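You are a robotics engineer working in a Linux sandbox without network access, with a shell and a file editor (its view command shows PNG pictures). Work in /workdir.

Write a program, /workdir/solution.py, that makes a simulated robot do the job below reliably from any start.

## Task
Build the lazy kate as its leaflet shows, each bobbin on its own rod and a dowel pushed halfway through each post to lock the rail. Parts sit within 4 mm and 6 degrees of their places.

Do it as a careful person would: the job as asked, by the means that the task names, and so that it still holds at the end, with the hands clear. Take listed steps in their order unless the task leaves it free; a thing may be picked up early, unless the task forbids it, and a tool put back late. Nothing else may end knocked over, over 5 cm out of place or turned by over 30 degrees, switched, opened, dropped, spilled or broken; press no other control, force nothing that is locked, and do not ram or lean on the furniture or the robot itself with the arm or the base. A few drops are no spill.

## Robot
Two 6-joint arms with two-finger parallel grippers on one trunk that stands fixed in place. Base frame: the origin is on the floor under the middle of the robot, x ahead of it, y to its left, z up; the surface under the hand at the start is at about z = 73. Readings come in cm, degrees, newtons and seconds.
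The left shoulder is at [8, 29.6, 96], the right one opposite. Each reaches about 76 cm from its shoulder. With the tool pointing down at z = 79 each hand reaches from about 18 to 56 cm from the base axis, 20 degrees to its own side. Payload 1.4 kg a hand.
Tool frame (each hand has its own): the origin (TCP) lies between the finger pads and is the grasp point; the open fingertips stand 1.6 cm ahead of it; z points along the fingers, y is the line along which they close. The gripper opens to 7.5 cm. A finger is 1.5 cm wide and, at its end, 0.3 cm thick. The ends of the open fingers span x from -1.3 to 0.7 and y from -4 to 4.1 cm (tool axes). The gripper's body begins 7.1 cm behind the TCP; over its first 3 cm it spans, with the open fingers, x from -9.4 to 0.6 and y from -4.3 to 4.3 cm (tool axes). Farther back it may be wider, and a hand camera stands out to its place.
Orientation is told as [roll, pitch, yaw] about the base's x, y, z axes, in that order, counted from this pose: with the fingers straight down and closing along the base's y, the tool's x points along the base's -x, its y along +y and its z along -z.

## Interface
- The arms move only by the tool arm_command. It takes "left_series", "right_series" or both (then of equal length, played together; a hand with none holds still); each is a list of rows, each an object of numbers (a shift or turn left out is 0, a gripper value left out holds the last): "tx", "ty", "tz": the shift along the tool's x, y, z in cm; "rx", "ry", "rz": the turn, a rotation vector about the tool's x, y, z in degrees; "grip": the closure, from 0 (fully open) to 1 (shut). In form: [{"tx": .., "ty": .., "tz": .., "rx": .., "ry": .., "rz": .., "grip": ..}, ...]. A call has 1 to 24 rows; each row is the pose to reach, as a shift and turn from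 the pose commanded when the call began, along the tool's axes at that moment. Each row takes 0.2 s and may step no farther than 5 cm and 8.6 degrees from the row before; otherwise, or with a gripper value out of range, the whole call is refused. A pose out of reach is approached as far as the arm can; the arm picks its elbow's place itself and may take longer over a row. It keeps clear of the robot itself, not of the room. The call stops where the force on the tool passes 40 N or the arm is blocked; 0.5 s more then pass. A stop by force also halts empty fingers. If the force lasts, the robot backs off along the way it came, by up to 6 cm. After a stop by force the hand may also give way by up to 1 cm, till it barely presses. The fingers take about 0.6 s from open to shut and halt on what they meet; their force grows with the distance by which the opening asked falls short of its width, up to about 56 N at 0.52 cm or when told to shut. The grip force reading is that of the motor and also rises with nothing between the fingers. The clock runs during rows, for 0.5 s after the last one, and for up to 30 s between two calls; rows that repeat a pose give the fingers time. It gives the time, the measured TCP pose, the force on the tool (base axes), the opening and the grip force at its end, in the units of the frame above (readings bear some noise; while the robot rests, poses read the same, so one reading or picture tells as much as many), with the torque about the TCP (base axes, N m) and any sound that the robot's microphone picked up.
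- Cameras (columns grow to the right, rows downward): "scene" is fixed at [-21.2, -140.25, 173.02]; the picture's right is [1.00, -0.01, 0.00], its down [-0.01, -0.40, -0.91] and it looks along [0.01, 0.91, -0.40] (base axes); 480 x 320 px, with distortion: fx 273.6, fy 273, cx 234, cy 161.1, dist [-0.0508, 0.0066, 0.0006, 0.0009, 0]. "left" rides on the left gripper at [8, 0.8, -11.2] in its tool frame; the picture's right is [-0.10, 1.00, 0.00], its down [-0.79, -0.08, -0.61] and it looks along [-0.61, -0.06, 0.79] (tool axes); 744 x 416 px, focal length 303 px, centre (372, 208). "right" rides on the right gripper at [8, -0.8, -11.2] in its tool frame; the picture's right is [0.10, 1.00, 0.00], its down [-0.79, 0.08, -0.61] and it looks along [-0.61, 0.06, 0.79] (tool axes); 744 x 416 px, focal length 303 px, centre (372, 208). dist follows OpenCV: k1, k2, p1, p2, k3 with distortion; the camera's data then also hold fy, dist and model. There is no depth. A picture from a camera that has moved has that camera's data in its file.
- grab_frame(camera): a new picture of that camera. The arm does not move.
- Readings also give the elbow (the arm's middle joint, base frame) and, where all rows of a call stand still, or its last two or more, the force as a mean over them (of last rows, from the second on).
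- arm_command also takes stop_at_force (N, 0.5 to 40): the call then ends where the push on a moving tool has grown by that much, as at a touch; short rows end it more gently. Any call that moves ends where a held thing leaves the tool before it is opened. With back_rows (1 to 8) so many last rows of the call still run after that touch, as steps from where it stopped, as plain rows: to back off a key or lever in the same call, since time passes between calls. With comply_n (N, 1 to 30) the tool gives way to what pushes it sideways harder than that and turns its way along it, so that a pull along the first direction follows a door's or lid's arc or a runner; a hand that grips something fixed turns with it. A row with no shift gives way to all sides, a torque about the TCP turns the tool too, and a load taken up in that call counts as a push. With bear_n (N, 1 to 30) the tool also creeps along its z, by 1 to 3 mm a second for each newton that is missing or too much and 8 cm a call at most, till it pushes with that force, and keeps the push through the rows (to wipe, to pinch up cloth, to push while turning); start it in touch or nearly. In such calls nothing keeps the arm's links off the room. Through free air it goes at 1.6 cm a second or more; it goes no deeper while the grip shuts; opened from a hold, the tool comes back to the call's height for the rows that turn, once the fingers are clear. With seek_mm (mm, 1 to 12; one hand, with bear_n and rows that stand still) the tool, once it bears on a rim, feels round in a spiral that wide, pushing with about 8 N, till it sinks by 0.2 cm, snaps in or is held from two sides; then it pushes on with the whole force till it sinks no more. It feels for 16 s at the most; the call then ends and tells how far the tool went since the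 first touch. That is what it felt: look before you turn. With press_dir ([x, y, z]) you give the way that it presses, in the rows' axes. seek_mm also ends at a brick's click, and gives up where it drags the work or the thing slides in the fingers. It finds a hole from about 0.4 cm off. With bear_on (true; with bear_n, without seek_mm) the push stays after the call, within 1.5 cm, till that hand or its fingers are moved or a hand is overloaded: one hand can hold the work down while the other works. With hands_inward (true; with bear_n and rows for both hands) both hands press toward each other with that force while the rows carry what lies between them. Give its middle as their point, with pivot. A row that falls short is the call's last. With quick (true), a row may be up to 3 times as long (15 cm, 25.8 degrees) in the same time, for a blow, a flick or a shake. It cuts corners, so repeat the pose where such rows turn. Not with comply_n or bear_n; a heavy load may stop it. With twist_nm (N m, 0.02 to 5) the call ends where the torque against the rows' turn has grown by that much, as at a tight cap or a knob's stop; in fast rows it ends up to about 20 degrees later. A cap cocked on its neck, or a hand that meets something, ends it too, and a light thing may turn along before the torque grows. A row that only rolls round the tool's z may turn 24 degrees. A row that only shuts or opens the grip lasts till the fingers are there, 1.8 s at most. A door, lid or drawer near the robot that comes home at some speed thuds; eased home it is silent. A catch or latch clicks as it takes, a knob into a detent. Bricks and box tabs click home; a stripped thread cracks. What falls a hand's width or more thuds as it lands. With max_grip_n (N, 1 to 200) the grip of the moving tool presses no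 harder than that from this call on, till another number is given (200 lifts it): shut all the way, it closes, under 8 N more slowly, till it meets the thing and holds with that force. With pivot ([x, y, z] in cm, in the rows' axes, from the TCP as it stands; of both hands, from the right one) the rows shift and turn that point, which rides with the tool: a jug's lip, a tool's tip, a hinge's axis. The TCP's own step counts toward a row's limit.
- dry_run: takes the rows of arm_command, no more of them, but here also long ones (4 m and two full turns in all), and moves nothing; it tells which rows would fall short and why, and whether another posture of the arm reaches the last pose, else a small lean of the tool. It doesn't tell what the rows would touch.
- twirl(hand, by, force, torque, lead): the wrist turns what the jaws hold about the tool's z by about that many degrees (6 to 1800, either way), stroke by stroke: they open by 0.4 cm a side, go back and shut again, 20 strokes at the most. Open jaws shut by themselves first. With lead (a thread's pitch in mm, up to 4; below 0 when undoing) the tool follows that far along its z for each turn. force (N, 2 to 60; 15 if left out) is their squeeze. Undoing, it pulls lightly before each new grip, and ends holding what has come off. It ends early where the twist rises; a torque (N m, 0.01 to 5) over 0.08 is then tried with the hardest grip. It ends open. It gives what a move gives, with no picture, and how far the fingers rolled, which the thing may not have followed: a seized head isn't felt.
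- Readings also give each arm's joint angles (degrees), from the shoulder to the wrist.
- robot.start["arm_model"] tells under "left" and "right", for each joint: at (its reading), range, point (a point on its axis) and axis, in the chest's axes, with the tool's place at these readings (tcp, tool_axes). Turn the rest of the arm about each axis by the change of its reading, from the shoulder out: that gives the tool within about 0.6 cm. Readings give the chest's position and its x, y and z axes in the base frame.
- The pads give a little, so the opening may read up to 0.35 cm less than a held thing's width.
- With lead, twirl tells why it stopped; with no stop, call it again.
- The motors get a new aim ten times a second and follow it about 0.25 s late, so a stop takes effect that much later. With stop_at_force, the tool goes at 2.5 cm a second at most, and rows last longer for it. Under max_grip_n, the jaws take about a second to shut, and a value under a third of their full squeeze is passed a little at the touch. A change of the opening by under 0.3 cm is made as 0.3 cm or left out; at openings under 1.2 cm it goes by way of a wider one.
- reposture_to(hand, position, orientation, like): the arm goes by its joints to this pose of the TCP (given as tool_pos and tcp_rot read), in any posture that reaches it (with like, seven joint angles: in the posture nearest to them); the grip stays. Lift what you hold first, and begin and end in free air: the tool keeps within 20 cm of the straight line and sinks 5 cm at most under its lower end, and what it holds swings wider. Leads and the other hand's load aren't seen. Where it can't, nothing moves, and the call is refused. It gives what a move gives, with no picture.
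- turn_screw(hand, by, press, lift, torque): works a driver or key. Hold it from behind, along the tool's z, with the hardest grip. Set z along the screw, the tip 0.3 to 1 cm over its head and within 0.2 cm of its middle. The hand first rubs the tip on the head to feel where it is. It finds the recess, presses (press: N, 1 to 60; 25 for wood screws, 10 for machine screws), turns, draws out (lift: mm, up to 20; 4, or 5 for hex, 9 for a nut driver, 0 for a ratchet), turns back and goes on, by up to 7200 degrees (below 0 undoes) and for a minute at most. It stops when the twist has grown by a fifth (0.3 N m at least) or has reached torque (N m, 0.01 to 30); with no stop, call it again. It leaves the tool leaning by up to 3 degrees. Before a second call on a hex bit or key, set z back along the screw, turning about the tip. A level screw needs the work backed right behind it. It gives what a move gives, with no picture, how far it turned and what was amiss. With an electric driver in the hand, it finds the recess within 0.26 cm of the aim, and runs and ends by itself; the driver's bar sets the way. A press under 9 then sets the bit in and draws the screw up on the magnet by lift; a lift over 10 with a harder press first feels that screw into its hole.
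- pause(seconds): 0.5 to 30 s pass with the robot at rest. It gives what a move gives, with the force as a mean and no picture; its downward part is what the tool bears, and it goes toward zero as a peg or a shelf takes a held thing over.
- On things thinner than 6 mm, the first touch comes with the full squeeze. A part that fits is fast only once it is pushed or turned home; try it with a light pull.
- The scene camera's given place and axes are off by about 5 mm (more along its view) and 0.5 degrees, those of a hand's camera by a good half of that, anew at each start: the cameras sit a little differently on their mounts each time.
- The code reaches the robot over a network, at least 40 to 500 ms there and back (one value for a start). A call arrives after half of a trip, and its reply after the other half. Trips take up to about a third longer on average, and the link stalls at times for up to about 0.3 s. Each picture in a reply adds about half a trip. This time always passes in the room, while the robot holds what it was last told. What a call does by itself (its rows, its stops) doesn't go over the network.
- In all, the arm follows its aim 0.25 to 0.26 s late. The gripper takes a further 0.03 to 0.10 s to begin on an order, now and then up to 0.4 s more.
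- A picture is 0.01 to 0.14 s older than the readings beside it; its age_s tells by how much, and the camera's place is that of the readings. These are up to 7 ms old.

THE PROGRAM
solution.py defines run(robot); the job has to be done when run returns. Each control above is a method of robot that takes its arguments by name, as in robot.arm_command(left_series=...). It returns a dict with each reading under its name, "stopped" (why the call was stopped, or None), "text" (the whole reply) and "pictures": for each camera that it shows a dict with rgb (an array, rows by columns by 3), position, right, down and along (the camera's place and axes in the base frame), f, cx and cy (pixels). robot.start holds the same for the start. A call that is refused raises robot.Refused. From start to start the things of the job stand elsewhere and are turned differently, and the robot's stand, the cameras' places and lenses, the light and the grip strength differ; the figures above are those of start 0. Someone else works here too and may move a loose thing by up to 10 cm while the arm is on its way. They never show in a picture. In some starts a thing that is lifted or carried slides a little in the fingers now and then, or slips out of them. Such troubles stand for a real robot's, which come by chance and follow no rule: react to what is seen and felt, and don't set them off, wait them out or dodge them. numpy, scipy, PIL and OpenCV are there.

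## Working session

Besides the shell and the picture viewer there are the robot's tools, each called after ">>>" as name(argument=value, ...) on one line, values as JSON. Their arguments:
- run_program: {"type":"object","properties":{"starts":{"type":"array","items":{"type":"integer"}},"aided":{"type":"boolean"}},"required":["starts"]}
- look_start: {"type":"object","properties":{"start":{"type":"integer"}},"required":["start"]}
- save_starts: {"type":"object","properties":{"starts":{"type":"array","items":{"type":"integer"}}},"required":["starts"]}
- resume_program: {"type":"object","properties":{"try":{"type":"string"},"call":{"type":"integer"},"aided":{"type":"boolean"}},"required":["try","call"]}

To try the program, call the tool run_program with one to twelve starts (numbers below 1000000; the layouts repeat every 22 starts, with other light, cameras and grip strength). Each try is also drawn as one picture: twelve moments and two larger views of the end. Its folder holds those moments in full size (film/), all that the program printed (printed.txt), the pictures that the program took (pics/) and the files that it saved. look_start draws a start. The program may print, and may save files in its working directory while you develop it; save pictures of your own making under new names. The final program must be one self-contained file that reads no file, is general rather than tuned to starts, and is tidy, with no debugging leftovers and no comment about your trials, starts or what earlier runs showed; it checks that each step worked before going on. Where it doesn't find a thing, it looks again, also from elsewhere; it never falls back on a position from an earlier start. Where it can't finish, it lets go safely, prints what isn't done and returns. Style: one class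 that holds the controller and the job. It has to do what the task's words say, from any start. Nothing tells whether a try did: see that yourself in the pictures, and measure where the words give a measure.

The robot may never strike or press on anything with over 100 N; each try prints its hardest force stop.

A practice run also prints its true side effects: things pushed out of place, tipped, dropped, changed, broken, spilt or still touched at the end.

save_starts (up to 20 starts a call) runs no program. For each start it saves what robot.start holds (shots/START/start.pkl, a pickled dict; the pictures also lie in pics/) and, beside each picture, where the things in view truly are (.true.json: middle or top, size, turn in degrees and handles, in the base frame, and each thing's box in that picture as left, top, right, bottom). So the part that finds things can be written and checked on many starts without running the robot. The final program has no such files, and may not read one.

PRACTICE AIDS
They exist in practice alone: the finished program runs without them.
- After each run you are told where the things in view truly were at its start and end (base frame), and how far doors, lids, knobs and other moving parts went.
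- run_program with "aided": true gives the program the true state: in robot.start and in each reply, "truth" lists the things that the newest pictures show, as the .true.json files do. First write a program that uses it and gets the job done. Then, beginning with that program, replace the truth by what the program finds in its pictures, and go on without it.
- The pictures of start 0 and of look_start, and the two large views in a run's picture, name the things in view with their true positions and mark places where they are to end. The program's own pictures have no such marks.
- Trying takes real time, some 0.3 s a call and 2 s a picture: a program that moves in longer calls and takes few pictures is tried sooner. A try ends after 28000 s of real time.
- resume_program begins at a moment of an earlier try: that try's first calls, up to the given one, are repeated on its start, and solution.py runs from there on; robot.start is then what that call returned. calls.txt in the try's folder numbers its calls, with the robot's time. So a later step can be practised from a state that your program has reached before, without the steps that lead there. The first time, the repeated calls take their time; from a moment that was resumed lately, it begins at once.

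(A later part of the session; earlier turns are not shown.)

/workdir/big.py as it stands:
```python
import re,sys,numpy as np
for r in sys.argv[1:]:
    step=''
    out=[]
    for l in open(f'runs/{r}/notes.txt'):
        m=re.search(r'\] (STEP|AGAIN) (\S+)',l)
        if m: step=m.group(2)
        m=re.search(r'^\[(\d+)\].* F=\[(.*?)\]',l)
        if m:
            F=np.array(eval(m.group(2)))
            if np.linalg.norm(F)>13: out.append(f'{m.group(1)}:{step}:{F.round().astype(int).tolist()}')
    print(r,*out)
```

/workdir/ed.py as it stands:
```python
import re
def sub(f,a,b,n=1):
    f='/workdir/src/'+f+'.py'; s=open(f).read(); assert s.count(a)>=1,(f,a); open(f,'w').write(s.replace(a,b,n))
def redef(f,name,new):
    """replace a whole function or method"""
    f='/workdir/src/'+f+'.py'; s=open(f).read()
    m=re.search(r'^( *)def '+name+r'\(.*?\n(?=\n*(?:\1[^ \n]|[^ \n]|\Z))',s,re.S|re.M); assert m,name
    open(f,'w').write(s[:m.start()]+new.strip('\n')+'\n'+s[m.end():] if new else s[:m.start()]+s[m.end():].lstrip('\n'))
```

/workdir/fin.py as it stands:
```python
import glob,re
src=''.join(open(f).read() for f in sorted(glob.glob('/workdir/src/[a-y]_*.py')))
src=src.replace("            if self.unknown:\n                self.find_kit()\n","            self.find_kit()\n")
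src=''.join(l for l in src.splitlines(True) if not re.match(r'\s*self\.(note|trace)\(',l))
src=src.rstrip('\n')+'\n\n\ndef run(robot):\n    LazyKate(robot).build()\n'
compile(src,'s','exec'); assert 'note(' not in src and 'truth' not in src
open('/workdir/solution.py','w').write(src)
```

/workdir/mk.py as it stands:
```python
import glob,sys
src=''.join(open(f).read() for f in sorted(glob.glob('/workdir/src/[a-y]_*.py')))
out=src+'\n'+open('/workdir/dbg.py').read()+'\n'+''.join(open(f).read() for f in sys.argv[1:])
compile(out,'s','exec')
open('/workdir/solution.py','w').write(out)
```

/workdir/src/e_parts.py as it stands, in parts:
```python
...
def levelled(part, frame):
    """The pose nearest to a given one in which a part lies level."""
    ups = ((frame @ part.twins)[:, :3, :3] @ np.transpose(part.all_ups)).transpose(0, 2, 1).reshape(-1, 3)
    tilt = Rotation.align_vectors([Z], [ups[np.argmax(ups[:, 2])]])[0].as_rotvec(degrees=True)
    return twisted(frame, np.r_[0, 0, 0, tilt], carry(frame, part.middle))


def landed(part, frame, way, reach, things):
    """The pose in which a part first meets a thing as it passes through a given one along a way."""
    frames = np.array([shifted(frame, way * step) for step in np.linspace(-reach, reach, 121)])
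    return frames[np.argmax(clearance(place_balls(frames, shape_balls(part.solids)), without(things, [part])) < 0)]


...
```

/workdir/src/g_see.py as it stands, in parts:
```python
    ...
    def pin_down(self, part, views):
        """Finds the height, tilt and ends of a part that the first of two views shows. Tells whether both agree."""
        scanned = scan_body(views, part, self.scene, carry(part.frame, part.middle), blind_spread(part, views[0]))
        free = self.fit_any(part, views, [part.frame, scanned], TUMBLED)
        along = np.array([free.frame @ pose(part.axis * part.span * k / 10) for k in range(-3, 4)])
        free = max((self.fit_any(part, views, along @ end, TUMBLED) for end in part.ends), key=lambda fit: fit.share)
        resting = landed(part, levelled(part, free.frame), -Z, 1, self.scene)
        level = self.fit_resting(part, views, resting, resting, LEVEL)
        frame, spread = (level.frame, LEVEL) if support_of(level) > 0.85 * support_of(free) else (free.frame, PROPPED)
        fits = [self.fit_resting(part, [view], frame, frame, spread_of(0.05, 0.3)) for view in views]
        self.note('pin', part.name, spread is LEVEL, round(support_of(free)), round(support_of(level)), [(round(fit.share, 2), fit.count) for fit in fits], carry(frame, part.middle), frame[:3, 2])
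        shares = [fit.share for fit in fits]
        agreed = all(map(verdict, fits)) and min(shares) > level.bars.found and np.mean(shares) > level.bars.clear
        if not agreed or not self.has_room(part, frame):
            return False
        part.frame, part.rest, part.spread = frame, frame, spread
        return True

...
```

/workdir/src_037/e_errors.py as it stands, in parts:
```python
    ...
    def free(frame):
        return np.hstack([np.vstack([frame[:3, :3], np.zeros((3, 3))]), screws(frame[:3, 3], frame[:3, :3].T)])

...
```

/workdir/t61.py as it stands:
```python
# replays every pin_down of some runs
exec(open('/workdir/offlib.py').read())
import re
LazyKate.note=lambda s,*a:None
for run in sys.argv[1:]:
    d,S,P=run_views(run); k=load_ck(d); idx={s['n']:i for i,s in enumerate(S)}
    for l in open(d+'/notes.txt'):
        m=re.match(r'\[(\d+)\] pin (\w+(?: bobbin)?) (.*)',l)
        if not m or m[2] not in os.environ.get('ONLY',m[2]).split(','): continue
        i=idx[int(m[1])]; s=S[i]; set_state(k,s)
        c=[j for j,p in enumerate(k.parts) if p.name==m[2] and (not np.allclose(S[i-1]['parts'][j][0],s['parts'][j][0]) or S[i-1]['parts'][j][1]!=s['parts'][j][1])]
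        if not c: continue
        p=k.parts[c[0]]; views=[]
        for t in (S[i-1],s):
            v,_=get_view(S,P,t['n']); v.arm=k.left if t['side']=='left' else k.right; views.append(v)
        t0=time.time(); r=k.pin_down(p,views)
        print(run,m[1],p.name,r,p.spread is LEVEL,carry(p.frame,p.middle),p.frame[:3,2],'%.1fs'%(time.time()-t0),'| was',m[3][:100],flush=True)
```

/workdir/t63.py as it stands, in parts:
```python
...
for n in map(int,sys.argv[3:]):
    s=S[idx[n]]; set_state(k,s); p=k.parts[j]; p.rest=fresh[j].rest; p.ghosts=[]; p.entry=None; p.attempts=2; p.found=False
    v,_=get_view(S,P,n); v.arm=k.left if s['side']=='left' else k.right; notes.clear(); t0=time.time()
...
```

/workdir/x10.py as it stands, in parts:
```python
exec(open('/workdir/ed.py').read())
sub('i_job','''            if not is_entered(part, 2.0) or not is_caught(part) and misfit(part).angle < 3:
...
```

```bash
cd /workdir && grep -c "GRIP FAILED" runs/02[4-9]_*/notes.txt runs/03*/notes.txt | grep -v ":0"; cat >> t63.py <<'EOF'
EOF
sed -i 's/p.attempts=2; p.found=False/p.attempts=2; p.found=False; p.falls=[landed(p,shifted(S[idx[int(sys.argv[3])]]["parts"][j][0],-15*Z),-Z,15,k.scene)]/' t63.py && PLAN=1 PIN=166,178,182 python t63.py 037_start105 4 166 172 174 178 180 182 253
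```

```text
runs/027_start45/notes.txt:27
runs/027_start47/notes.txt:14
runs/027_start48/notes.txt:26
runs/027_start49/notes.txt:42
runs/027_start50/notes.txt:15
runs/027_start51/notes.txt:35
runs/027_start52/notes.txt:15
runs/027_start53/notes.txt:35
runs/027_start54/notes.txt:44
runs/027_start55/notes.txt:19
runs/027_start56/notes.txt:20
runs/028_start58/notes.txt:1
runs/028_start66/notes.txt:22
runs/028_start68/notes.txt:1
runs/037_start105/notes.txt:19
runs/037_start107/notes.txt:1
runs/037_start110/notes.txt:1
166 rod True [1.72 6.38 9.7 ] [ 0. -0.  1.] 0.4s
       0.64 64 21.8 True True [1.72 6.38 9.7 ] [0.   0.03 0.01]
   pin 178 False False 43 -18 [(0.68, 60), (0.56, 63)] [1.57 6.31 9.47] [0. 0. 1.]
   pin 182 False False 48 -8 [(0.7, 60), (0.51, 75)] [1.59 6.32 8.94] [-0.01 -0.    1.  ]
172 rod False [ 1.69  6.3  25.96] [ 0. -0.  1.] 0.2s
       0.32 34 0.3 True True [1.49 6.32 9.7 ] [-0.3   0.07  0.  ]
174 rod False [ 1.69  6.3  25.96] [ 0. -0.  1.] 0.6s
       1.0 6 4.1 True True [1.57 6.29 9.67] [ 0.02 -0.07  0.  ]
178 rod True [1.54 6.38 9.61] [-0.01  0.02  1.  ] 0.8s
       0.51 68 12.9 True True [1.54 6.38 9.61] [-1.12 -0.32  0.65]
   pin 166 True False 45 -8 [(0.56, 70), (0.84, 45)] [ 1.58  6.31 12.94] [0.01 0.   1.  ]
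   plan left 9.7 tilt 50 head -18 True
   pin 182 False False 43 -18 [(0.51, 70), (0.45, 103)] [ 1.57  6.3  12.57] [-0.02  0.03  1.  ]
180 rod False [ 1.69  6.3  25.96] [ 0. -0.  1.] 0.1s
182 rod True [1.6  6.25 9.64] [-0. -0.  1.] 0.7s
       0.55 85 21.1 True True [1.6  6.25 9.64] [ 0.2  -0.16  8.11]
       0.65 51 3.9 True True [29.76 20.79  0.41] [ 0.   -0.67  0.15]
       0.63 52 3.4 True True [29.76 20.79  0.41] [ 0.02 -0.64  3.16]
   pin 166 False False 47 -29 [(0.49, 93), (0.72, 57)] [ 1.58  6.31 11.01] [-0. -0.  1.]
   pin 178 False False 46 -23 [(0.5, 113), (0.46, 70)] [ 1.54  6.36 14.19] [-0.02  0.03  1.  ]
253 rod False [ 29.87 -20.84   0.38] [-1. -0.  0.] 0.5s
```

```bash
cd /workdir && python t61.py 037_start105 037_start106 037_start107 037_start108 037_start111 037_start112 037_start114 037_start115 037_start116 > logs/pin_a.txt 2>&1; python - <<'EOF'
exec(open('/workdir/ed.py').read())
sub('g_see','''        resting = landed(part, levelled(part, free.frame), -Z, 1, self.scene)
''','''        reach = 1 + 0.3 * part.length * free.frame[2, 2] ** 4
        resting = landed(part, levelled(part, free.frame), -Z, reach, self.scene)
''')
sub('g_see','''        shares = [fit.share for fit in fits]
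        agreed = all(map(verdict, fits)) and min(shares) > level.bars.found and np.mean(shares) > level.bars.clear
''','''        shares, bars = [fit.share for fit in fits], fits[0].bars
        agreed = all(map(verdict, fits)) and min(shares) > bars.found and np.mean(shares) > bars.clear
''')
sub('e_parts','''    """The pose nearest to a given one in which a part lies level."""
    ups = ((frame @ part.twins)[:, :3, :3] @ np.transpose(part.all_ups)).transpose(0, 2, 1).reshape(-1, 3)
''','''    """The pose nearest to a given one in which a part lies level or stands on end."""
    ups = ((frame @ part.twins)[:, :3, :3] @ np.transpose([*part.all_ups, Z])).transpose(0, 2, 1).reshape(-1, 3)
''')
EOF
PLAN=1 PIN=166,178,182 python t63.py 037_start105 4 166 178 182;  python t61.py 037_start105 037_start106 037_start107 037_start108 037_start111 037_start112 037_start114 037_start115 037_start116 > logs/pin_b.txt 2>&1; diff <(sed 's/ [0-9.]*s |.*//' logs/pin_a.txt) <(sed 's/ [0-9.]*s |.*//' logs/pin_b.txt); wc -l logs/pin_b.txt
```

```text
166 rod True [1.72 6.38 9.7 ] [ 0. -0.  1.] 0.5s
       0.64 64 21.8 True True [1.72 6.38 9.7 ] [0.   0.03 0.01]
   pin 178 True True 43 41 [(0.67, 64), (0.59, 68)] [1.57 6.31 9.83] [0. 0. 1.]
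   plan left 9.5 tilt 50 head -1 True
   pin 182 True False 48 39 [(0.7, 60), (0.51, 75)] [1.59 6.32 8.94] [-0.01 -0.    1.  ]
   plan left 9.4 tilt 50 head -4 True
178 rod True [1.54 6.38 9.61] [-0.01  0.02  1.  ] 0.8s
       0.51 68 12.9 True True [1.54 6.38 9.61] [-1.12 -0.32  0.65]
   pin 166 True True 45 41 [(0.56, 68), (0.67, 64)] [1.57 6.31 9.82] [0. 0. 1.]
   plan left 9.5 tilt 50 head -3 True
   pin 182 True False 43 29 [(0.51, 70), (0.45, 103)] [ 1.57  6.3  12.57] [-0.02  0.03  1.  ]
   plan left 9.6 tilt 51 head -16 True
182 rod True [1.6  6.25 9.64] [-0. -0.  1.] 0.8s
       0.55 85 21.1 True True [1.6  6.25 9.64] [ 0.2  -0.16  8.11]
       0.65 51 3.9 True True [29.76 20.79  0.41] [ 0.   -0.67  0.15]
       0.63 52 3.4 True True [29.76 20.79  0.41] [ 0.02 -0.64  3.16]
   pin 166 True False 47 40 [(0.49, 93), (0.72, 57)] [ 1.58  6.31 11.01] [-0. -0.  1.]
   plan right 9.6 tilt 40 head 50 True
   pin 178 True False 46 29 [(0.5, 113), (0.46, 70)] [ 1.54  6.36 14.19] [-0.02  0.03  1.  ]
   plan right 9.8 tilt 50 head 48 True
24c24
< 037_start106 279 washer True True [2.17 9.28 2.63] [0. 0. 1.]
---
> 037_start106 279 washer True True [2.18 9.28 2.64] [0. 0. 1.]
28c28
< 037_start106 620 red bobbin True True [ 17.89 -35.62   4.96] [-0.01 -0.    1.  ]
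---
> 037_start106 620 red bobbin True True [ 17.88 -35.62   4.95] [-0.01 -0.    1.  ]
55,56c55,56
< 037_start112 262 washer True True [-4.79 37.49  0.24] [0. 0. 1.]
< 037_start112 375 washer True True [-2.34  8.98  2.61] [-0. -0.  1.]
---
> 037_start112 262 washer True True [-4.79 37.49  0.25] [0. 0. 1.]
> 037_start112 375 washer True True [-2.34  8.98  2.6 ] [-0. -0.  1.]
63c63
< 037_start112 800 guide True True [ 10.68 -37.16   5.93] [-0.  0.  1.]
---
> 037_start112 800 guide True True [ 10.69 -37.16   5.89] [-0.  0.  1.]
89 logs/pin_b.txt
```

```bash
cd /workdir && python fin.py && awk 'length>120' solution.py | head; wc -l solution.py; python - <<'EOF'
import ast,re,collections
s=open('/workdir/solution.py').read(); t=ast.parse(s)
names=[n.name for n in ast.walk(t) if isinstance(n,(ast.FunctionDef,ast.ClassDef))]+[x.id for n in t.body if isinstance(n,ast.Assign) for tt in n.targets for x in ast.walk(tt) if isinstance(x,ast.Name)]
print([n for n in names if len(re.findall(r'\b'+n+r'\b',s))<2])
EOF
timeout 500 python t16.py 104 2>&1 | tail -8; python mk.py
```

```text
2402 solution.py
['run', '__init__']
The lazy kate is built.
104 | rows | 2189 | calls | 217 | looks | 301 | cpu 7 | was z1.1 t35 d7 | was z1.2 t25 d6 | was z1.2 t15 d5 | yel z7.8 t35 d0.1 | blu z7.8 t25 d2.0 | red z7.8 t45 d2.0 | red bobbin ('route', 'right', 60, 57.2, 4) | dowel ('TROUBLE', RuntimeError('the dowel does not sit right')) | dowel ('TROUBLE', RuntimeError('the dowel does not sit right'))
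```

>>> run_program(starts=[117,118,119,120,121,122,123,124,125,126,127,128])

```text
start 117: the program ran to its end; ended at 987 s after 625 calls; force stops 0; side effects: none; picture: runs/038_start117/film.png
truly, at the start (base frame, cm): steel bobbin rod middle [56.5, 40.0, 81.4], turned -90.0 degrees; leather brake washer middle [36.5, 41.0, 74.9], turned -90.0 degrees; red plying bobbin middle [50.3, -36.4, 78.9], turned 42.0 degrees; steel bobbin rod middle [56.5, 33.5, 81.4], turned -90.0 degrees; leather brake washer middle [36.5, 33.5, 74.9], turned -90.0 degrees; yellow plying bobbin middle [30.4, -36.0, 78.9], turned -107.0 degrees; steel bobbin rod middle [56.5, 27.0, 81.4], turned -90.0 degrees; leather brake washer middle [36.5, 26.0, 74.9], turned -90.0 degrees; blue plying bobbin middle [48.0, -22.8, 78.9], turned -113.0 degrees; end post middle [46.5, 38.0, 82.3], turned -90.0 degrees; locking dowel middle [34.0, -21.0, 75.4], turned -90.0 degrees; end post middle [46.5, 29.0, 82.3], turned -90.0 degrees; locking dowel middle [34.0, -27.0, 75.4], turned -90.0 degrees; top rail middle [32.5, 3.0, 75.3], turned -90.0 degrees; wooden yarn guide middle [56.5, -34.0, 78.3], turned -90.0 degrees; black tension peg middle [56.8, -29.5, 76.2], turned -155.0 degrees
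truly, at the end (base frame, cm): steel bobbin rod middle [47.7, 10.0, 81.9], turned -103.0 degrees; red plying bobbin middle [47.8, 9.9, 81.8], turned 106.0 degrees; steel bobbin rod middle [47.8, 3.0, 81.9], turned -120.0 degrees; yellow plying bobbin middle [47.8, 2.9, 81.8], turned -58.0 degrees; steel bobbin rod middle [47.7, -4.0, 81.9], turned -135.0 degrees; blue plying bobbin middle [47.7, -4.1, 81.8], turned -47.0 degrees; end post middle [47.8, 15.8, 82.7], turned -90.0 degrees; locking dowel middle [47.8, -9.8, 89.1], turned -90.0 degrees; end post middle [47.7, -9.8, 82.7], turned -90.0 degrees; locking dowel middle [47.8, 15.9, 89.1], turned -90.0 degrees; top rail middle [47.7, 3.0, 88.1], turned -90.0 degrees; wooden yarn guide middle [42.9, -0.5, 78.9], turned -90.0 degrees; black tension peg middle [43.1, 13.0, 77.0], turned -120.0 degrees
The lazy kate is built.
calls 625 real 1427 cpu 180

start 118: the program ran to its end; ended at 1230 s after 749 calls; force stops 2, the hardest at 47 N; side effects: none; picture: runs/038_start118/film.png
truly, at the start (base frame, cm): steel bobbin rod middle [56.5, 30.0, 81.4], turned -90.0 degrees; leather brake washer middle [36.5, 31.0, 74.9], turned -90.0 degrees; red plying bobbin middle [55.2, -58.8, 75.7], turned 5.0 degrees; leather brake washer middle [36.5, 23.5, 74.9], turned -90.0 degrees; yellow plying bobbin middle [60.1, -17.8, 78.9], turned 84.0 degrees; leather brake washer middle [36.5, 16.0, 74.9], turned -90.0 degrees; blue plying bobbin middle [46.6, -29.2, 78.9], turned -80.0 degrees; end post middle [46.5, 28.0, 82.3], turned -90.0 degrees; locking dowel middle [34.0, -31.0, 75.4], turned -90.0 degrees; end post middle [46.5, 19.0, 82.3], turned -90.0 degrees; locking dowel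 middle [34.0, -37.0, 75.4], turned -90.0 degrees; top rail middle [34.1, -11.7, 75.1], turned 77.0 degrees; wooden yarn guide middle [56.5, -44.0, 78.3], turned -90.0 degrees; black tension peg middle [57.5, -25.0, 76.2], turned -56.0 degrees; lazy kate base middle [46.5, -7.0, 75.1], turned -90.0 degrees; drop spindle middle [-5.3, 72.4, 108.4], turned -90.0 degrees
truly, at the end (base frame, cm): steel bobbin rod middle [47.8, 0.0, 81.9], turned -89.0 degrees; red plying bobbin middle [47.8, -0.1, 81.8], turned 46.0 degrees; steel bobbin rod middle [47.7, -7.0, 81.9], turned -137.0 degrees; yellow plying bobbin middle [47.8, -7.0, 81.8], turned 31.0 degrees; steel bobbin rod middle [47.7, -14.0, 81.9], turned -127.0 degrees; blue plying bobbin middle [47.7, -14.0, 81.8], turned -23.0 degrees; end post middle [47.8, 5.8, 82.7], turned -90.0 degrees; locking dowel middle [47.8, -19.9, 89.1], turned -91.0 degrees; end post middle [47.6, -19.8, 82.7], turned -91.0 degrees; locking dowel middle [47.8, 5.9, 89.1], turned -90.0 degrees; top rail middle [47.8, -7.0, 88.1], turned 90.0 degrees; wooden yarn guide middle [42.8, -10.5, 78.9], turned -90.0 degrees; black tension peg middle [43.0, 3.0, 77.0], turned -73.0 degrees; lazy kate base middle [46.5, -7.0, 75.1], turned -90.0 degrees
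The lazy kate is built.
calls 749 real 1865 cpu 228

start 119: the program ran to its end; ended at 1083 s after 651 calls; force stops 0; side effects: none; picture: runs/038_start119/film.png
truly, at the start (base frame, cm): steel bobbin rod middle [51.5, 40.0, 81.4], turned -90.0 degrees; leather brake washer middle [31.5, 41.0, 74.9], turned -90.0 degrees; red plying bobbin middle [43.2, -31.1, 78.9], turned 169.0 degrees; steel bobbin rod middle [51.5, 33.5, 81.4], turned -90.0 degrees; leather brake washer middle [31.5, 33.5, 74.9], turned -90.0 degrees; yellow plying bobbin middle [61.0, -23.2, 78.9], turned 142.0 degrees; steel bobbin rod middle [51.5, 27.0, 81.4], turned -90.0 degrees; leather brake washer middle [31.5, 26.0, 74.9], turned -90.0 degrees; blue plying bobbin middle [24.1, -34.3, 78.9], turned -25.0 degrees; end post middle [41.5, 38.0, 82.3], turned -90.0 degrees; locking dowel middle [29.0, -21.0, 75.4], turned -90.0 degrees; end post middle [41.5, 29.0, 82.3], turned -90.0 degrees; locking dowel middle [29.0, -27.0, 75.4], turned -90.0 degrees; top rail middle [26.6, 6.4, 75.3], turned 90.0 degrees; wooden yarn guide middle [51.5, -34.0, 78.3], turned -90.0 degrees; black tension peg middle [32.1, -3.2, 76.2], turned 124.0 degrees
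truly, at the end (base frame, cm): steel bobbin rod middle [42.8, 10.0, 81.9], turned -101.0 degrees; red plying bobbin middle [42.8, 10.1, 81.8], turned -120.0 degrees; steel bobbin rod middle [42.8, 3.0, 81.9], turned -121.0 degrees; yellow plying bobbin middle [42.8, 3.0, 81.8], turned -159.0 degrees; steel bobbin rod middle [42.7, -4.0, 81.9], turned -135.0 degrees; blue plying bobbin middle [42.7, -4.0, 81.8], turned -19.0 degrees; end post middle [42.8, 15.8, 82.7], turned -90.0 degrees; locking dowel middle [42.8, -9.8, 89.1], turned -91.0 degrees; end post middle [42.7, -9.8, 82.7], turned -91.0 degrees; locking dowel middle [42.9, 15.8, 89.1], turned -90.0 degrees; top rail middle [42.7, 3.0, 88.1], turned 90.0 degrees; wooden yarn guide middle [37.9, -0.4, 78.9], turned -90.0 degrees; black tension peg middle [38.1, 13.0, 77.0], turned 179.0 degrees; lazy kate base middle [41.6, 3.0, 75.1], turned -90.0 degrees
The lazy kate is built.
calls 651 real 1667 cpu 189

start 120: the program ran to its end; ended at 983 s after 617 calls; force stops 0; side effects: none; picture: runs/038_start120/film.png
truly, at the start (base frame, cm): steel bobbin rod middle [56.5, 35.0, 81.4], turned -90.0 degrees; leather brake washer middle [36.5, 36.0, 74.9], turned -90.0 degrees; red plying bobbin middle [32.6, -44.8, 78.9], turned -167.0 degrees; steel bobbin rod middle [56.5, 28.5, 81.4], turned -90.0 degrees; leather brake washer middle [36.5, 28.5, 74.9], turned -90.0 degrees; yellow plying bobbin middle [59.3, 6.4, 78.9], turned -140.0 degrees; steel bobbin rod middle [56.5, 22.0, 81.4], turned -90.0 degrees; leather brake washer middle [36.5, 21.0, 74.9], turned -90.0 degrees; blue plying bobbin middle [60.6, -30.1, 78.9], turned -138.0 degrees; end post middle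 [46.5, 33.0, 82.3], turned -90.0 degrees; locking dowel middle [34.0, -26.0, 75.4], turned -90.0 degrees; end post middle [46.5, 24.0, 82.3], turned -90.0 degrees; locking dowel middle [34.0, -32.0, 75.4], turned -90.0 degrees; top rail middle [32.5, -6.6, 75.1], turned 110.0 degrees; wooden yarn guide middle [56.5, -39.0, 78.3], turned -90.0 degrees; black tension peg middle [49.5, -46.2, 75.3], turned -29.0 degrees
truly, at the end (base frame, cm): steel bobbin rod middle [47.7, 5.0, 81.9], turned -89.0 degrees; red plying bobbin middle [47.7, 4.9, 81.8], turned -34.0 degrees; steel bobbin rod middle [47.8, -2.0, 81.9], turned -135.0 degrees; yellow plying bobbin middle [47.7, -2.0, 81.8], turned -160.0 degrees; steel bobbin rod middle [47.7, -9.0, 81.9], turned -120.0 degrees; blue plying bobbin middle [47.7, -9.0, 81.8], turned -49.0 degrees; end post middle [47.8, 10.8, 82.7], turned -91.0 degrees; locking dowel middle [47.8, -14.9, 89.1], turned -90.0 degrees; end post middle [47.8, -14.8, 82.7], turned -90.0 degrees; locking dowel middle [47.9, 10.8, 89.1], turned -90.0 degrees; top rail middle [47.7, -2.0, 88.1], turned 90.0 degrees; wooden yarn guide middle [42.9, -5.5, 78.9], turned -90.0 degrees; black tension peg middle [43.1, 8.0, 77.0], turned -4.0 degrees
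The lazy kate is built.
calls 617 real 1380 cpu 174

start 121: the program ran to its end; ended at 1291 s after 780 calls; force stops 0; side effects: none; picture: runs/038_start121/film.png
truly, at the start (base frame, cm): leather brake washer middle [36.5, 46.0, 74.9], turned -90.0 degrees; red plying bobbin middle [53.1, -22.3, 78.9], turned 120.0 degrees; leather brake washer middle [36.5, 38.5, 74.9], turned -90.0 degrees; yellow plying bobbin middle [57.5, 5.5, 78.9], turned 128.0 degrees; steel bobbin rod middle [56.5, 32.0, 81.4], turned -90.0 degrees; leather brake washer middle [36.5, 31.0, 74.9], turned -90.0 degrees; blue plying bobbin middle [65.2, -24.6, 78.9], turned -66.0 degrees; end post middle [46.5, 43.0, 82.3], turned -90.0 degrees; locking dowel middle [34.0, -16.0, 75.4], turned -90.0 degrees; end post middle [46.5, 34.0, 82.3], turned -90.0 degrees; locking dowel middle [34.0, -22.0, 75.4], turned -90.0 degrees; top rail middle [41.3, -11.3, 74.5], turned -177.0 degrees; wooden yarn guide middle [56.5, -29.0, 78.3], turned -90.0 degrees; black tension peg middle [37.2, -4.0, 76.2], turned 66.0 degrees; lazy kate base middle [46.5, 8.0, 75.1], turned -90.0 degrees; blue work board middle [55.5, 8.0, 74.9], turned -90.0 degrees
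truly, at the end (base frame, cm): steel bobbin rod middle [47.7, 15.0, 81.9], turned -103.0 degrees; red plying bobbin middle [47.7, 15.1, 81.8], turned 169.0 degrees; steel bobbin rod middle [47.7, 8.0, 81.9], turned -135.0 degrees; yellow plying bobbin middle [47.8, 8.0, 81.8], turned 59.0 degrees; steel bobbin rod middle [47.7, 1.0, 81.9], turned -121.0 degrees; blue plying bobbin middle [47.7, 1.0, 81.8], turned -105.0 degrees; end post middle [47.8, 20.8, 82.7], turned -90.0 degrees; locking dowel middle [47.6, -4.9, 89.1], turned -91.0 degrees; end post middle [47.8, -4.8, 82.7], turned -90.0 degrees; locking dowel middle [47.8, 20.8, 89.1], turned -91.0 degrees; top rail middle [47.7, 8.0, 88.1], turned 90.0 degrees; wooden yarn guide middle [42.8, 4.5, 78.9], turned -90.0 degrees; black tension peg middle [43.0, 17.9, 77.0], turned 61.0 degrees; lazy kate base middle [46.5, 8.0, 75.1], turned -90.0 degrees
The lazy kate is built.
calls 780 real 1704 cpu 210

start 122: the program ran to its end; ended at 1149 s after 679 calls; force stops 0; side effects: none; picture: runs/038_start122/film.png
truly, at the start (base frame, cm): steel bobbin rod middle [56.5, 50.0, 81.4], turned -90.0 degrees; leather brake washer middle [36.5, 51.0, 74.9], turned -90.0 degrees; red plying bobbin middle [49.6, -28.0, 78.9], turned -114.0 degrees; steel bobbin rod middle [56.5, 43.5, 81.4], turned -90.0 degrees; leather brake washer middle [36.5, 43.5, 74.9], turned -90.0 degrees; yellow plying bobbin middle [50.8, -12.7, 78.9], turned 146.0 degrees; steel bobbin rod middle [56.5, 37.0, 81.4], turned -90.0 degrees; leather brake washer middle [36.5, 36.0, 74.9], turned -90.0 degrees; blue plying bobbin middle [39.7, -21.9, 78.9], turned 93.0 degrees; end post middle [46.5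, 48.0, 82.3], turned -90.0 degrees; locking dowel middle [34.0, -11.0, 75.4], turned -90.0 degrees; end post middle [46.5, 39.0, 82.3], turned -90.0 degrees; locking dowel middle [34.0, -17.0, 75.4], turned -90.0 degrees; top rail middle [33.1, 11.7, 75.3], turned -100.0 degrees; black tension peg middle [38.9, -5.9, 76.2], turned -88.0 degrees; lazy kate base middle [46.5, 13.0, 75.1], turned -90.0 degrees
truly, at the end (base frame, cm): steel bobbin rod middle [47.7, 20.0, 81.9], turned -102.0 degrees; red plying bobbin middle [47.8, 19.9, 81.8], turned -72.0 degrees; steel bobbin rod middle [47.8, 13.0, 81.9], turned -122.0 degrees; yellow plying bobbin middle [47.7, 13.0, 81.8], turned -175.0 degrees; steel bobbin rod middle [47.8, 6.0, 81.9], turned -122.0 degrees; blue plying bobbin middle [47.8, 6.1, 81.8], turned 72.0 degrees; end post middle [47.8, 25.8, 82.7], turned -91.0 degrees; locking dowel middle [47.8, 0.2, 89.1], turned -90.0 degrees; end post middle [47.8, 0.2, 82.7], turned -90.0 degrees; locking dowel middle [47.9, 25.7, 89.1], turned -91.0 degrees; top rail middle [47.8, 13.0, 88.1], turned -90.0 degrees; wooden yarn guide middle [42.9, 9.5, 78.9], turned -90.0 degrees; black tension peg middle [43.1, 23.0, 77.0], turned -26.0 degrees; lazy kate base middle [46.6, 13.0, 75.1], turned -90.0 degrees
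The lazy kate is built.
calls 679 real 1633 cpu 185

start 123: the program ran to its end; ended at 1221 s after 659 calls; force stops 0; side effects: none; picture: runs/038_start123/film.png
truly, at the start (base frame, cm): steel bobbin rod middle [56.5, 40.0, 81.4], turned -90.0 degrees; leather brake washer middle [36.5, 41.0, 74.9], turned -90.0 degrees; red plying bobbin middle [44.0, -33.0, 78.9], turned -94.0 degrees; steel bobbin rod middle [56.5, 33.5, 81.4], turned -90.0 degrees; leather brake washer middle [36.5, 33.5, 74.9], turned -90.0 degrees; yellow plying bobbin middle [34.1, -47.5, 75.7], turned -12.0 degrees; steel bobbin rod middle [56.5, 27.0, 81.4], turned -90.0 degrees; leather brake washer middle [36.5, 26.0, 74.9], turned -90.0 degrees; blue plying bobbin middle [63.1, -35.9, 78.9], turned -88.0 degrees; end post middle [46.5, 38.0, 82.3], turned -90.0 degrees; locking dowel middle [34.0, -21.0, 75.4], turned -90.0 degrees; end post middle [46.5, 29.0, 82.3], turned -90.0 degrees; locking dowel middle [34.0, -27.0, 75.4], turned -90.0 degrees; top rail middle [32.5, 3.0, 75.3], turned -90.0 degrees; wooden yarn guide middle [56.5, -34.0, 78.3], turned -90.0 degrees; black tension peg middle [27.5, -19.1, 76.2], turned -44.0 degrees
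truly, at the end (base frame, cm): steel bobbin rod middle [47.8, 9.9, 81.9], turned -104.0 degrees; red plying bobbin middle [47.8, 9.9, 81.8], turned -37.0 degrees; steel bobbin rod middle [47.8, 3.0, 81.9], turned -120.0 degrees; yellow plying bobbin middle [47.8, 3.0, 81.8], turned 162.0 degrees; steel bobbin rod middle [47.8, -4.1, 81.9], turned -122.0 degrees; blue plying bobbin middle [47.8, -4.1, 81.8], turned -11.0 degrees; end post middle [47.7, 15.7, 82.7], turned -90.0 degrees; locking dowel middle [47.8, -9.9, 89.1], turned -90.0 degrees; end post middle [47.8, -9.9, 82.7], turned -91.0 degrees; locking dowel middle [47.9, 15.7, 89.1], turned -90.0 degrees; top rail middle [47.8, 3.0, 88.1], turned -90.0 degrees; wooden yarn guide middle [42.9, -0.5, 78.9], turned -91.0 degrees; black tension peg middle [43.0, 12.9, 77.0], turned 19.0 degrees
The lazy kate is built.
calls 659 real 1587 cpu 188

start 124: the program ran to its end; ended at 1181 s after 677 calls; force stops 0; side effects: none; picture: runs/038_start124/film.png
truly, at the start (base frame, cm): steel bobbin rod middle [51.5, 30.0, 81.4], turned -90.0 degrees; leather brake washer middle [31.5, 31.0, 74.9], turned -90.0 degrees; red plying bobbin middle [39.7, -46.7, 78.9], turned -23.0 degrees; steel bobbin rod middle [51.5, 23.5, 81.4], turned -90.0 degrees; leather brake washer middle [31.5, 23.5, 74.9], turned -90.0 degrees; yellow plying bobbin middle [43.9, -31.7, 78.9], turned -123.0 degrees; steel bobbin rod middle [51.5, 17.0, 81.4], turned -90.0 degrees; leather brake washer middle [31.5, 16.0, 74.9], turned -90.0 degrees; blue plying bobbin middle [23.4, -42.3, 78.9], turned 179.0 degrees; end post middle [41.5, 28.0, 82.3], turned -90.0 degrees; locking dowel middle [29.0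, -31.0, 75.4], turned -90.0 degrees; end post middle [41.5, 19.0, 82.3], turned -90.0 degrees; locking dowel middle [29.0, -37.0, 75.4], turned -90.0 degrees; top rail middle [27.5, -7.0, 75.3], turned -90.0 degrees; wooden yarn guide middle [51.5, -44.0, 78.3], turned -90.0 degrees; black tension peg middle [58.2, -43.5, 76.2], turned 167.0 degrees
truly, at the end (base frame, cm): steel bobbin rod middle [42.7, 0.0, 81.9], turned -78.0 degrees; red plying bobbin middle [42.8, -0.1, 81.8], turned 72.0 degrees; steel bobbin rod middle [42.7, -7.0, 81.9], turned -135.0 degrees; yellow plying bobbin middle [42.8, -7.0, 81.8], turned -78.0 degrees; steel bobbin rod middle [42.8, -14.0, 81.9], turned -123.0 degrees; blue plying bobbin middle [42.8, -14.0, 81.8], turned -14.0 degrees; end post middle [42.7, 5.8, 82.7], turned -90.0 degrees; locking dowel middle [42.8, -19.9, 89.1], turned -90.0 degrees; end post middle [42.8, -19.8, 82.7], turned -90.0 degrees; locking dowel middle [42.7, 5.8, 89.1], turned -90.0 degrees; top rail middle [42.8, -7.0, 88.1], turned -90.0 degrees; wooden yarn guide middle [37.9, -10.5, 78.9], turned -88.0 degrees; black tension peg middle [38.0, 3.0, 77.0], turned -114.0 degrees; lazy kate base middle [41.6, -7.0, 75.1], turned -90.0 degrees
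The lazy kate is built.
calls 677 real 1669 cpu 199

start 125: the program ran to its end; ended at 1360 s after 682 calls; force stops 0; side effects: none; picture: runs/038_start125/film.png
truly, at the start (base frame, cm): steel bobbin rod middle [56.5, 35.0, 81.4], turned -90.0 degrees; leather brake washer middle [36.5, 36.0, 74.9], turned -90.0 degrees; red plying bobbin middle [58.4, -29.8, 78.9], turned 9.0 degrees; steel bobbin rod middle [56.5, 28.5, 81.4], turned -90.0 degrees; leather brake washer middle [36.5, 28.5, 74.9], turned -90.0 degrees; yellow plying bobbin middle [59.8, -17.1, 78.9], turned 80.0 degrees; steel bobbin rod middle [56.5, 22.0, 81.4], turned -90.0 degrees; leather brake washer middle [36.5, 21.0, 74.9], turned -90.0 degrees; blue plying bobbin middle [50.5, -28.8, 78.9], turned -2.0 degrees; end post middle [46.5, 33.0, 82.3], turned -90.0 degrees; locking dowel middle [34.0, -26.0, 75.4], turned -90.0 degrees; end post middle [46.5, 24.0, 82.3], turned -90.0 degrees; locking dowel middle [34.0, -32.0, 75.4], turned -90.0 degrees; top rail middle [29.3, -6.2, 74.9], turned -91.0 degrees; wooden yarn guide middle [56.5, -39.0, 78.3], turned -90.0 degrees; black tension peg middle [32.5, -36.7, 76.2], turned 16.0 degrees
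truly, at the end (base frame, cm): steel bobbin rod middle [47.8, 5.0, 81.9], turned -93.0 degrees; red plying bobbin middle [47.8, 4.9, 81.8], turned 75.0 degrees; steel bobbin rod middle [47.8, -2.0, 81.9], turned -136.0 degrees; yellow plying bobbin middle [47.8, -2.0, 81.8], turned 107.0 degrees; steel bobbin rod middle [47.8, -9.0, 81.9], turned -121.0 degrees; blue plying bobbin middle [47.8, -9.0, 81.8], turned 69.0 degrees; end post middle [47.8, 10.8, 82.7], turned -90.0 degrees; locking dowel middle [47.8, -14.8, 89.1], turned -91.0 degrees; end post middle [47.8, -14.8, 82.7], turned -90.0 degrees; locking dowel middle [47.8, 10.8, 89.1], turned -90.0 degrees; top rail middle [47.8, -2.0, 88.1], turned -90.0 degrees; wooden yarn guide middle [42.8, -5.5, 78.9], turned -90.0 degrees; black tension peg middle [43.1, 8.0, 77.0], turned 107.0 degrees
The lazy kate is built.
calls 682 real 1863 cpu 198

start 126: the program ran to its end; ended at 1221 s after 668 calls; force stops 0; side effects: none; picture: runs/038_start126/film.png
truly, at the start (base frame, cm): steel bobbin rod middle [56.5, 35.0, 81.4], turned -90.0 degrees; leather brake washer middle [36.5, 36.0, 74.9], turned -90.0 degrees; red plying bobbin middle [29.4, -39.4, 78.9], turned -36.0 degrees; steel bobbin rod middle [56.5, 28.5, 81.4], turned -90.0 degrees; leather brake washer middle [36.5, 28.5, 74.9], turned -90.0 degrees; yellow plying bobbin middle [44.2, -30.0, 78.9], turned 166.0 degrees; steel bobbin rod middle [56.5, 22.0, 81.4], turned -90.0 degrees; leather brake washer middle [36.5, 21.0, 74.9], turned -90.0 degrees; blue plying bobbin middle [46.8, -54.0, 75.7], turned 0.0 degrees; end post middle [46.5, 33.0, 82.3], turned -90.0 degrees; locking dowel middle [34.0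, -26.0, 75.4], turned -90.0 degrees; end post middle [46.5, 24.0, 82.3], turned -90.0 degrees; locking dowel middle [34.0, -32.0, 75.4], turned -90.0 degrees; top rail middle [32.5, -2.0, 75.3], turned -90.0 degrees; wooden yarn guide middle [56.5, -39.0, 78.3], turned -90.0 degrees; black tension peg middle [58.7, -43.8, 76.2], turned -86.0 degrees
truly, at the end (base frame, cm): steel bobbin rod middle [47.7, 4.9, 81.9], turned -77.0 degrees; red plying bobbin middle [47.7, 4.9, 81.8], turned -16.0 degrees; steel bobbin rod middle [47.7, -2.0, 81.9], turned -136.0 degrees; yellow plying bobbin middle [47.7, -2.0, 81.8], turned -121.0 degrees; steel bobbin rod middle [47.8, -9.0, 81.9], turned -123.0 degrees; blue plying bobbin middle [47.8, -9.0, 81.8], turned -126.0 degrees; end post middle [47.7, 10.7, 82.7], turned -90.0 degrees; locking dowel middle [47.9, -14.9, 89.1], turned -90.0 degrees; end post middle [47.8, -14.9, 82.7], turned -91.0 degrees; locking dowel middle [47.8, 10.7, 89.1], turned -90.0 degrees; top rail middle [47.7, -2.0, 88.1], turned -90.0 degrees; wooden yarn guide middle [42.9, -5.6, 78.9], turned -90.0 degrees; black tension peg middle [43.1, 8.0, 77.0], turned -99.0 degrees
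The lazy kate is built.
calls 668 real 1662 cpu 185

start 127: the program ran to its end; ended at 1219 s after 746 calls; force stops 1, the hardest at 46 N; side effects: none; picture: runs/038_start127/film.png
truly, at the start (base frame, cm): steel bobbin rod middle [51.5, 45.0, 81.4], turned -90.0 degrees; leather brake washer middle [31.5, 46.0, 74.9], turned -90.0 degrees; red plying bobbin middle [44.7, -26.0, 78.9], turned 45.0 degrees; steel bobbin rod middle [51.5, 38.5, 81.4], turned -90.0 degrees; leather brake washer middle [31.5, 38.5, 74.9], turned -90.0 degrees; yellow plying bobbin middle [52.9, -14.8, 78.9], turned 176.0 degrees; steel bobbin rod middle [51.5, 32.0, 81.4], turned -90.0 degrees; leather brake washer middle [31.5, 31.0, 74.9], turned -90.0 degrees; blue plying bobbin middle [61.3, -24.1, 78.9], turned -36.0 degrees; end post middle [41.5, 43.0, 82.3], turned -90.0 degrees; locking dowel middle [29.0, -16.0, 75.4], turned -90.0 degrees; end post middle [41.5, 34.0, 82.3], turned -90.0 degrees; locking dowel middle [29.0, -22.0, 75.4], turned -90.0 degrees; top rail middle [27.6, 4.2, 75.1], turned -111.0 degrees; wooden yarn guide middle [51.5, -29.0, 78.3], turned -90.0 degrees; lazy kate base middle [41.5, 8.0, 75.1], turned -90.0 degrees
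truly, at the end (base frame, cm): steel bobbin rod middle [42.7, 15.0, 81.9], turned -90.0 degrees; red plying bobbin middle [42.7, 15.0, 81.8], turned 123.0 degrees; steel bobbin rod middle [42.7, 8.0, 81.9], turned -133.0 degrees; yellow plying bobbin middle [42.8, 8.1, 81.8], turned -139.0 degrees; steel bobbin rod middle [42.7, 1.0, 81.9], turned -127.0 degrees; blue plying bobbin middle [42.8, 1.0, 81.8], turned -16.0 degrees; end post middle [42.8, 20.8, 82.7], turned -90.0 degrees; locking dowel middle [42.7, -4.8, 89.1], turned -90.0 degrees; end post middle [42.7, -4.8, 82.7], turned -90.0 degrees; locking dowel middle [42.8, 20.8, 89.1], turned -90.0 degrees; top rail middle [42.7, 8.0, 88.1], turned -90.0 degrees; wooden yarn guide middle [37.8, 4.6, 78.9], turned -89.0 degrees; black tension peg middle [38.0, 18.1, 77.0], turned -3.0 degrees; lazy kate base middle [41.5, 8.0, 75.1], turned -90.0 degrees; blue work board middle [50.5, 8.0, 74.9], turned -90.0 degrees
The lazy kate is built.
calls 746 real 1826 cpu 208

start 128: the program ran to its end; ended at 949 s after 623 calls; force stops 0; side effects: none; picture: runs/038_start128/film.png
truly, at the start (base frame, cm): steel bobbin rod middle [56.5, 40.0, 81.4], turned -90.0 degrees; leather brake washer middle [36.5, 41.0, 74.9], turned -90.0 degrees; red plying bobbin middle [64.5, -36.2, 78.9], turned -105.0 degrees; steel bobbin rod middle [56.5, 33.5, 81.4], turned -90.0 degrees; leather brake washer middle [36.5, 33.5, 74.9], turned -90.0 degrees; yellow plying bobbin middle [50.8, -23.3, 78.9], turned -7.0 degrees; steel bobbin rod middle [56.5, 27.0, 81.4], turned -90.0 degrees; leather brake washer middle [36.5, 26.0, 74.9], turned -90.0 degrees; blue plying bobbin middle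 [52.8, -48.7, 75.7], turned 165.0 degrees; end post middle [46.5, 38.0, 82.3], turned -90.0 degrees; locking dowel middle [34.0, -21.0, 75.4], turned -90.0 degrees; end post middle [46.5, 29.0, 82.3], turned -90.0 degrees; locking dowel middle [34.0, -27.0, 75.4], turned -90.0 degrees; top rail middle [32.5, 3.0, 75.3], turned -90.0 degrees; wooden yarn guide middle [56.5, -34.0, 78.3], turned -90.0 degrees; black tension peg middle [35.9, -38.7, 76.2], turned -13.0 degrees
truly, at the end (base frame, cm): steel bobbin rod middle [47.7, 10.0, 81.9], turned -104.0 degrees; red plying bobbin middle [47.7, 10.0, 81.8], turned -38.0 degrees; steel bobbin rod middle [47.7, 3.0, 81.9], turned -125.0 degrees; yellow plying bobbin middle [47.8, 3.0, 81.8], turned -21.0 degrees; steel bobbin rod middle [47.7, -4.0, 81.9], turned -134.0 degrees; blue plying bobbin middle [47.7, -4.0, 81.8], turned -142.0 degrees; end post middle [47.8, 15.8, 82.7], turned -91.0 degrees; locking dowel middle [47.9, -9.8, 89.1], turned -90.0 degrees; end post middle [47.8, -9.8, 82.7], turned -90.0 degrees; locking dowel middle [47.7, 15.7, 89.1], turned -90.0 degrees; top rail middle [47.8, 3.0, 88.1], turned -90.0 degrees; wooden yarn guide middle [42.9, -0.5, 78.9], turned -90.0 degrees; black tension peg middle [43.1, 13.0, 77.0], turned -31.0 degrees; lazy kate base middle [46.6, 3.0, 75.1], turned -90.0 degrees
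The lazy kate is built.
calls 623 real 1468 cpu 175
```

```bash
cd /workdir; for s in 117 118 119 120 121 122 123 124 125 126 127 128; do echo "== $s"; grep "TROUBLE\|GRIP FAILED\|AUDIT\|SLID" runs/038_start$s/notes.txt | grep -v "dowel does not sit" | cut -c1-170; done; python big.py 038_start118 038_start127 | cut -c1-260
```

```text
== 117
[296] SLID [-0.02 -0.01 -0.01  0.02  0.28 -0.12] 36 44
[332] SLID [-0.15  0.09  0.28 -0.14  1.01 -0.05] 15 23
[383] TROUBLE the rail slipped in the left hand
== 118
[55] SLID [-0.22  0.01 -0.04 -0.36  4.21 -0.45] 54 62
[62] TROUBLE the post does not sit right
[177] SLID [ 0.85  0.01  0.58  0.26  0.08 -0.29] 41 48
[181] SLID [-0.8  -0.05 -0.66 -0.12 -0.04  0.15] 59 70
[237] TROUBLE the washer does not sit right
[249] GRIP FAILED 0.7 4.1
[257] GRIP FAILED 0.7 4.1
[259] TROUBLE no hand can get at the washer
[290] SLID [ 0.03 -0.02 -0.02  0.05  0.11  0.15] 18 22
[354] SLID [-0.03 -0.05  0.05 -0.07  0.41  0.  ] 58 70
[357] SLID [-0.06  0.08  0.19  0.01  0.62 -0.18] 64 76
[431] SLID [-0.21  0.03  0.04 -0.23  0.95  0.32] 39 47
[434] SLID [-0.17 -0.07  0.01 -0.05  1.41  0.08] 43 52
[494] SLID [-0.05 -0.06 -0.16  0.05 -0.1  -0.28] 5 9
== 119
== 120
[343] SLID [ 0.11  0.05  0.19  0.17  2.19 -0.11] 21 32
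[365] SLID [-0.11  0.03  0.3   0.14  2.53 -0.1 ] 60 74
== 121
[174] SLID [-0.1  -0.   -0.05 -0.79  6.48 -0.19] 35 46
[257] SLID [ 0.01 -0.04 -0.06 -0.19  0.28  0.07] 29 35
[282] TROUBLE the washer slipped in the left hand
[321] TROUBLE the washer was not found
[363] TROUBLE the washer was not found
[404] TROUBLE the washer was not found
[460] SLID [ 0.38  0.16  0.48 -1.57 -0.42  1.11] 27 62
[505] SLID [-0.07 -0.03  0.08  0.46  0.23  0.48] 42 53
== 122
[32] SLID [ 0.21 -0.    0.73  0.12  2.24 -0.16] 42 49
[37] SLID [-0.21  0.04 -0.74  0.41 -2.21  0.35] 58 76
[176] SLID [ 0.01 -0.01  0.1  -0.5   5.71  0.24] 20 27
[343] SLID [-0.04  0.03  0.16 -0.02  1.33 -0.33] 46 59
[346] SLID [-0.06 -0.04  0.12  0.13  1.28  0.1 ] 53 66
[349] SLID [-0.05  0.03  0.18  0.02  1.23 -0.02] 49 70
[355] SLID [-0.2  -0.12  0.37 -0.1   3.4   0.6 ] 6 17
== 123
[377] SLID [-0.05  0.02  0.15 -0.05  0.9   0.05] 55 68
[383] SLID [-0.03 -0.03  0.05  0.13  0.61  0.14] 64 72
[504] SLID [ 0.06  0.03  0.01  0.07 -0.19  0.43] 21 27
== 124
[68] SLID [-0.02  0.02 -0.17  0.15 -0.26  0.18] 67 76
[142] SLID [ 0.07 -0.01 -0.1   0.   -1.9  -0.11] 19 32
[359] SLID [ 0.16  0.03 -0.36 -0.24 -1.88 -0.15] 15 21
[550] SLID [-0.19  0.01 -0.06  0.11  0.12 -0.07] 4 8
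[592] SLID [ 0.09  0.   -0.1  -0.3  -5.52 -0.09] 9 19
== 125
[184] SLID [ 0.15  0.   -0.03 -1.18 -3.64  0.42] 17 21
[331] SLID [-0.08  0.02  0.14  0.03  0.52  0.36] 43 56
[387] SLID [-0.09 -0.05  0.1   0.12  1.02 -0.18] 62 71
[390] SLID [-0.09  0.    0.25  0.19  1.93 -0.14] 55 71
[456] SLID [-0.22 -0.01  0.03 -0.08 -1.02 -0.27] 2 9
== 126
== 127
[84] SLID [ 0.18 -0.01  0.27 -0.27  0.56 -0.13] 44 56
[111] SLID [-0.04  0.03 -0.06  0.04  0.1   0.36] 41 48
[152] SLID [ 0.07  0.    0.09 -0.19  9.16  0.53] 15 43
[385] SLID [ 0.98 -0.06  0.87  0.92  1.66 -0.99] 16 80
[599] SLID [-0.22  0.01  0.31  0.01 10.25 -0.67] 4 15
[664] TROUBLE the peg hangs on its way in
== 128
[106] SLID [ 0.24  0.02 -0.24 -0.63 -6.04  0.1 ] 25 30
[307] SLID [-0.02  0.02  0.17  0.13  1.18 -0.03] 49 60
[462] SLID [ 0.26 -0.    0.26 -0.29 -3.87 -0.71] 1 7
[465] SLID [-0.42 -0.02  0.12 -0.13 -0.15 -0.3 ] 2 7
[572] SLID [-0.03 -0.01 -0.01  0.07 -1.77 -0.  ] 11 15
038_start118 53:post:[-6, 0, 12] 104:post:[-1, -1, 14] 246:washer:[-1, 0, 26] 248:washer:[2, 0, 15] 249:washer:[5, 2, 15] 254:washer:[-2, -1, 24] 256:washer:[5, 3, 15] 257:washer:[4, 3, 16] 258:washer:[-3, 5, 14] 646:peg:[-6, -3, 11]
038_start127 631:peg:[-5, -8, 19]
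```

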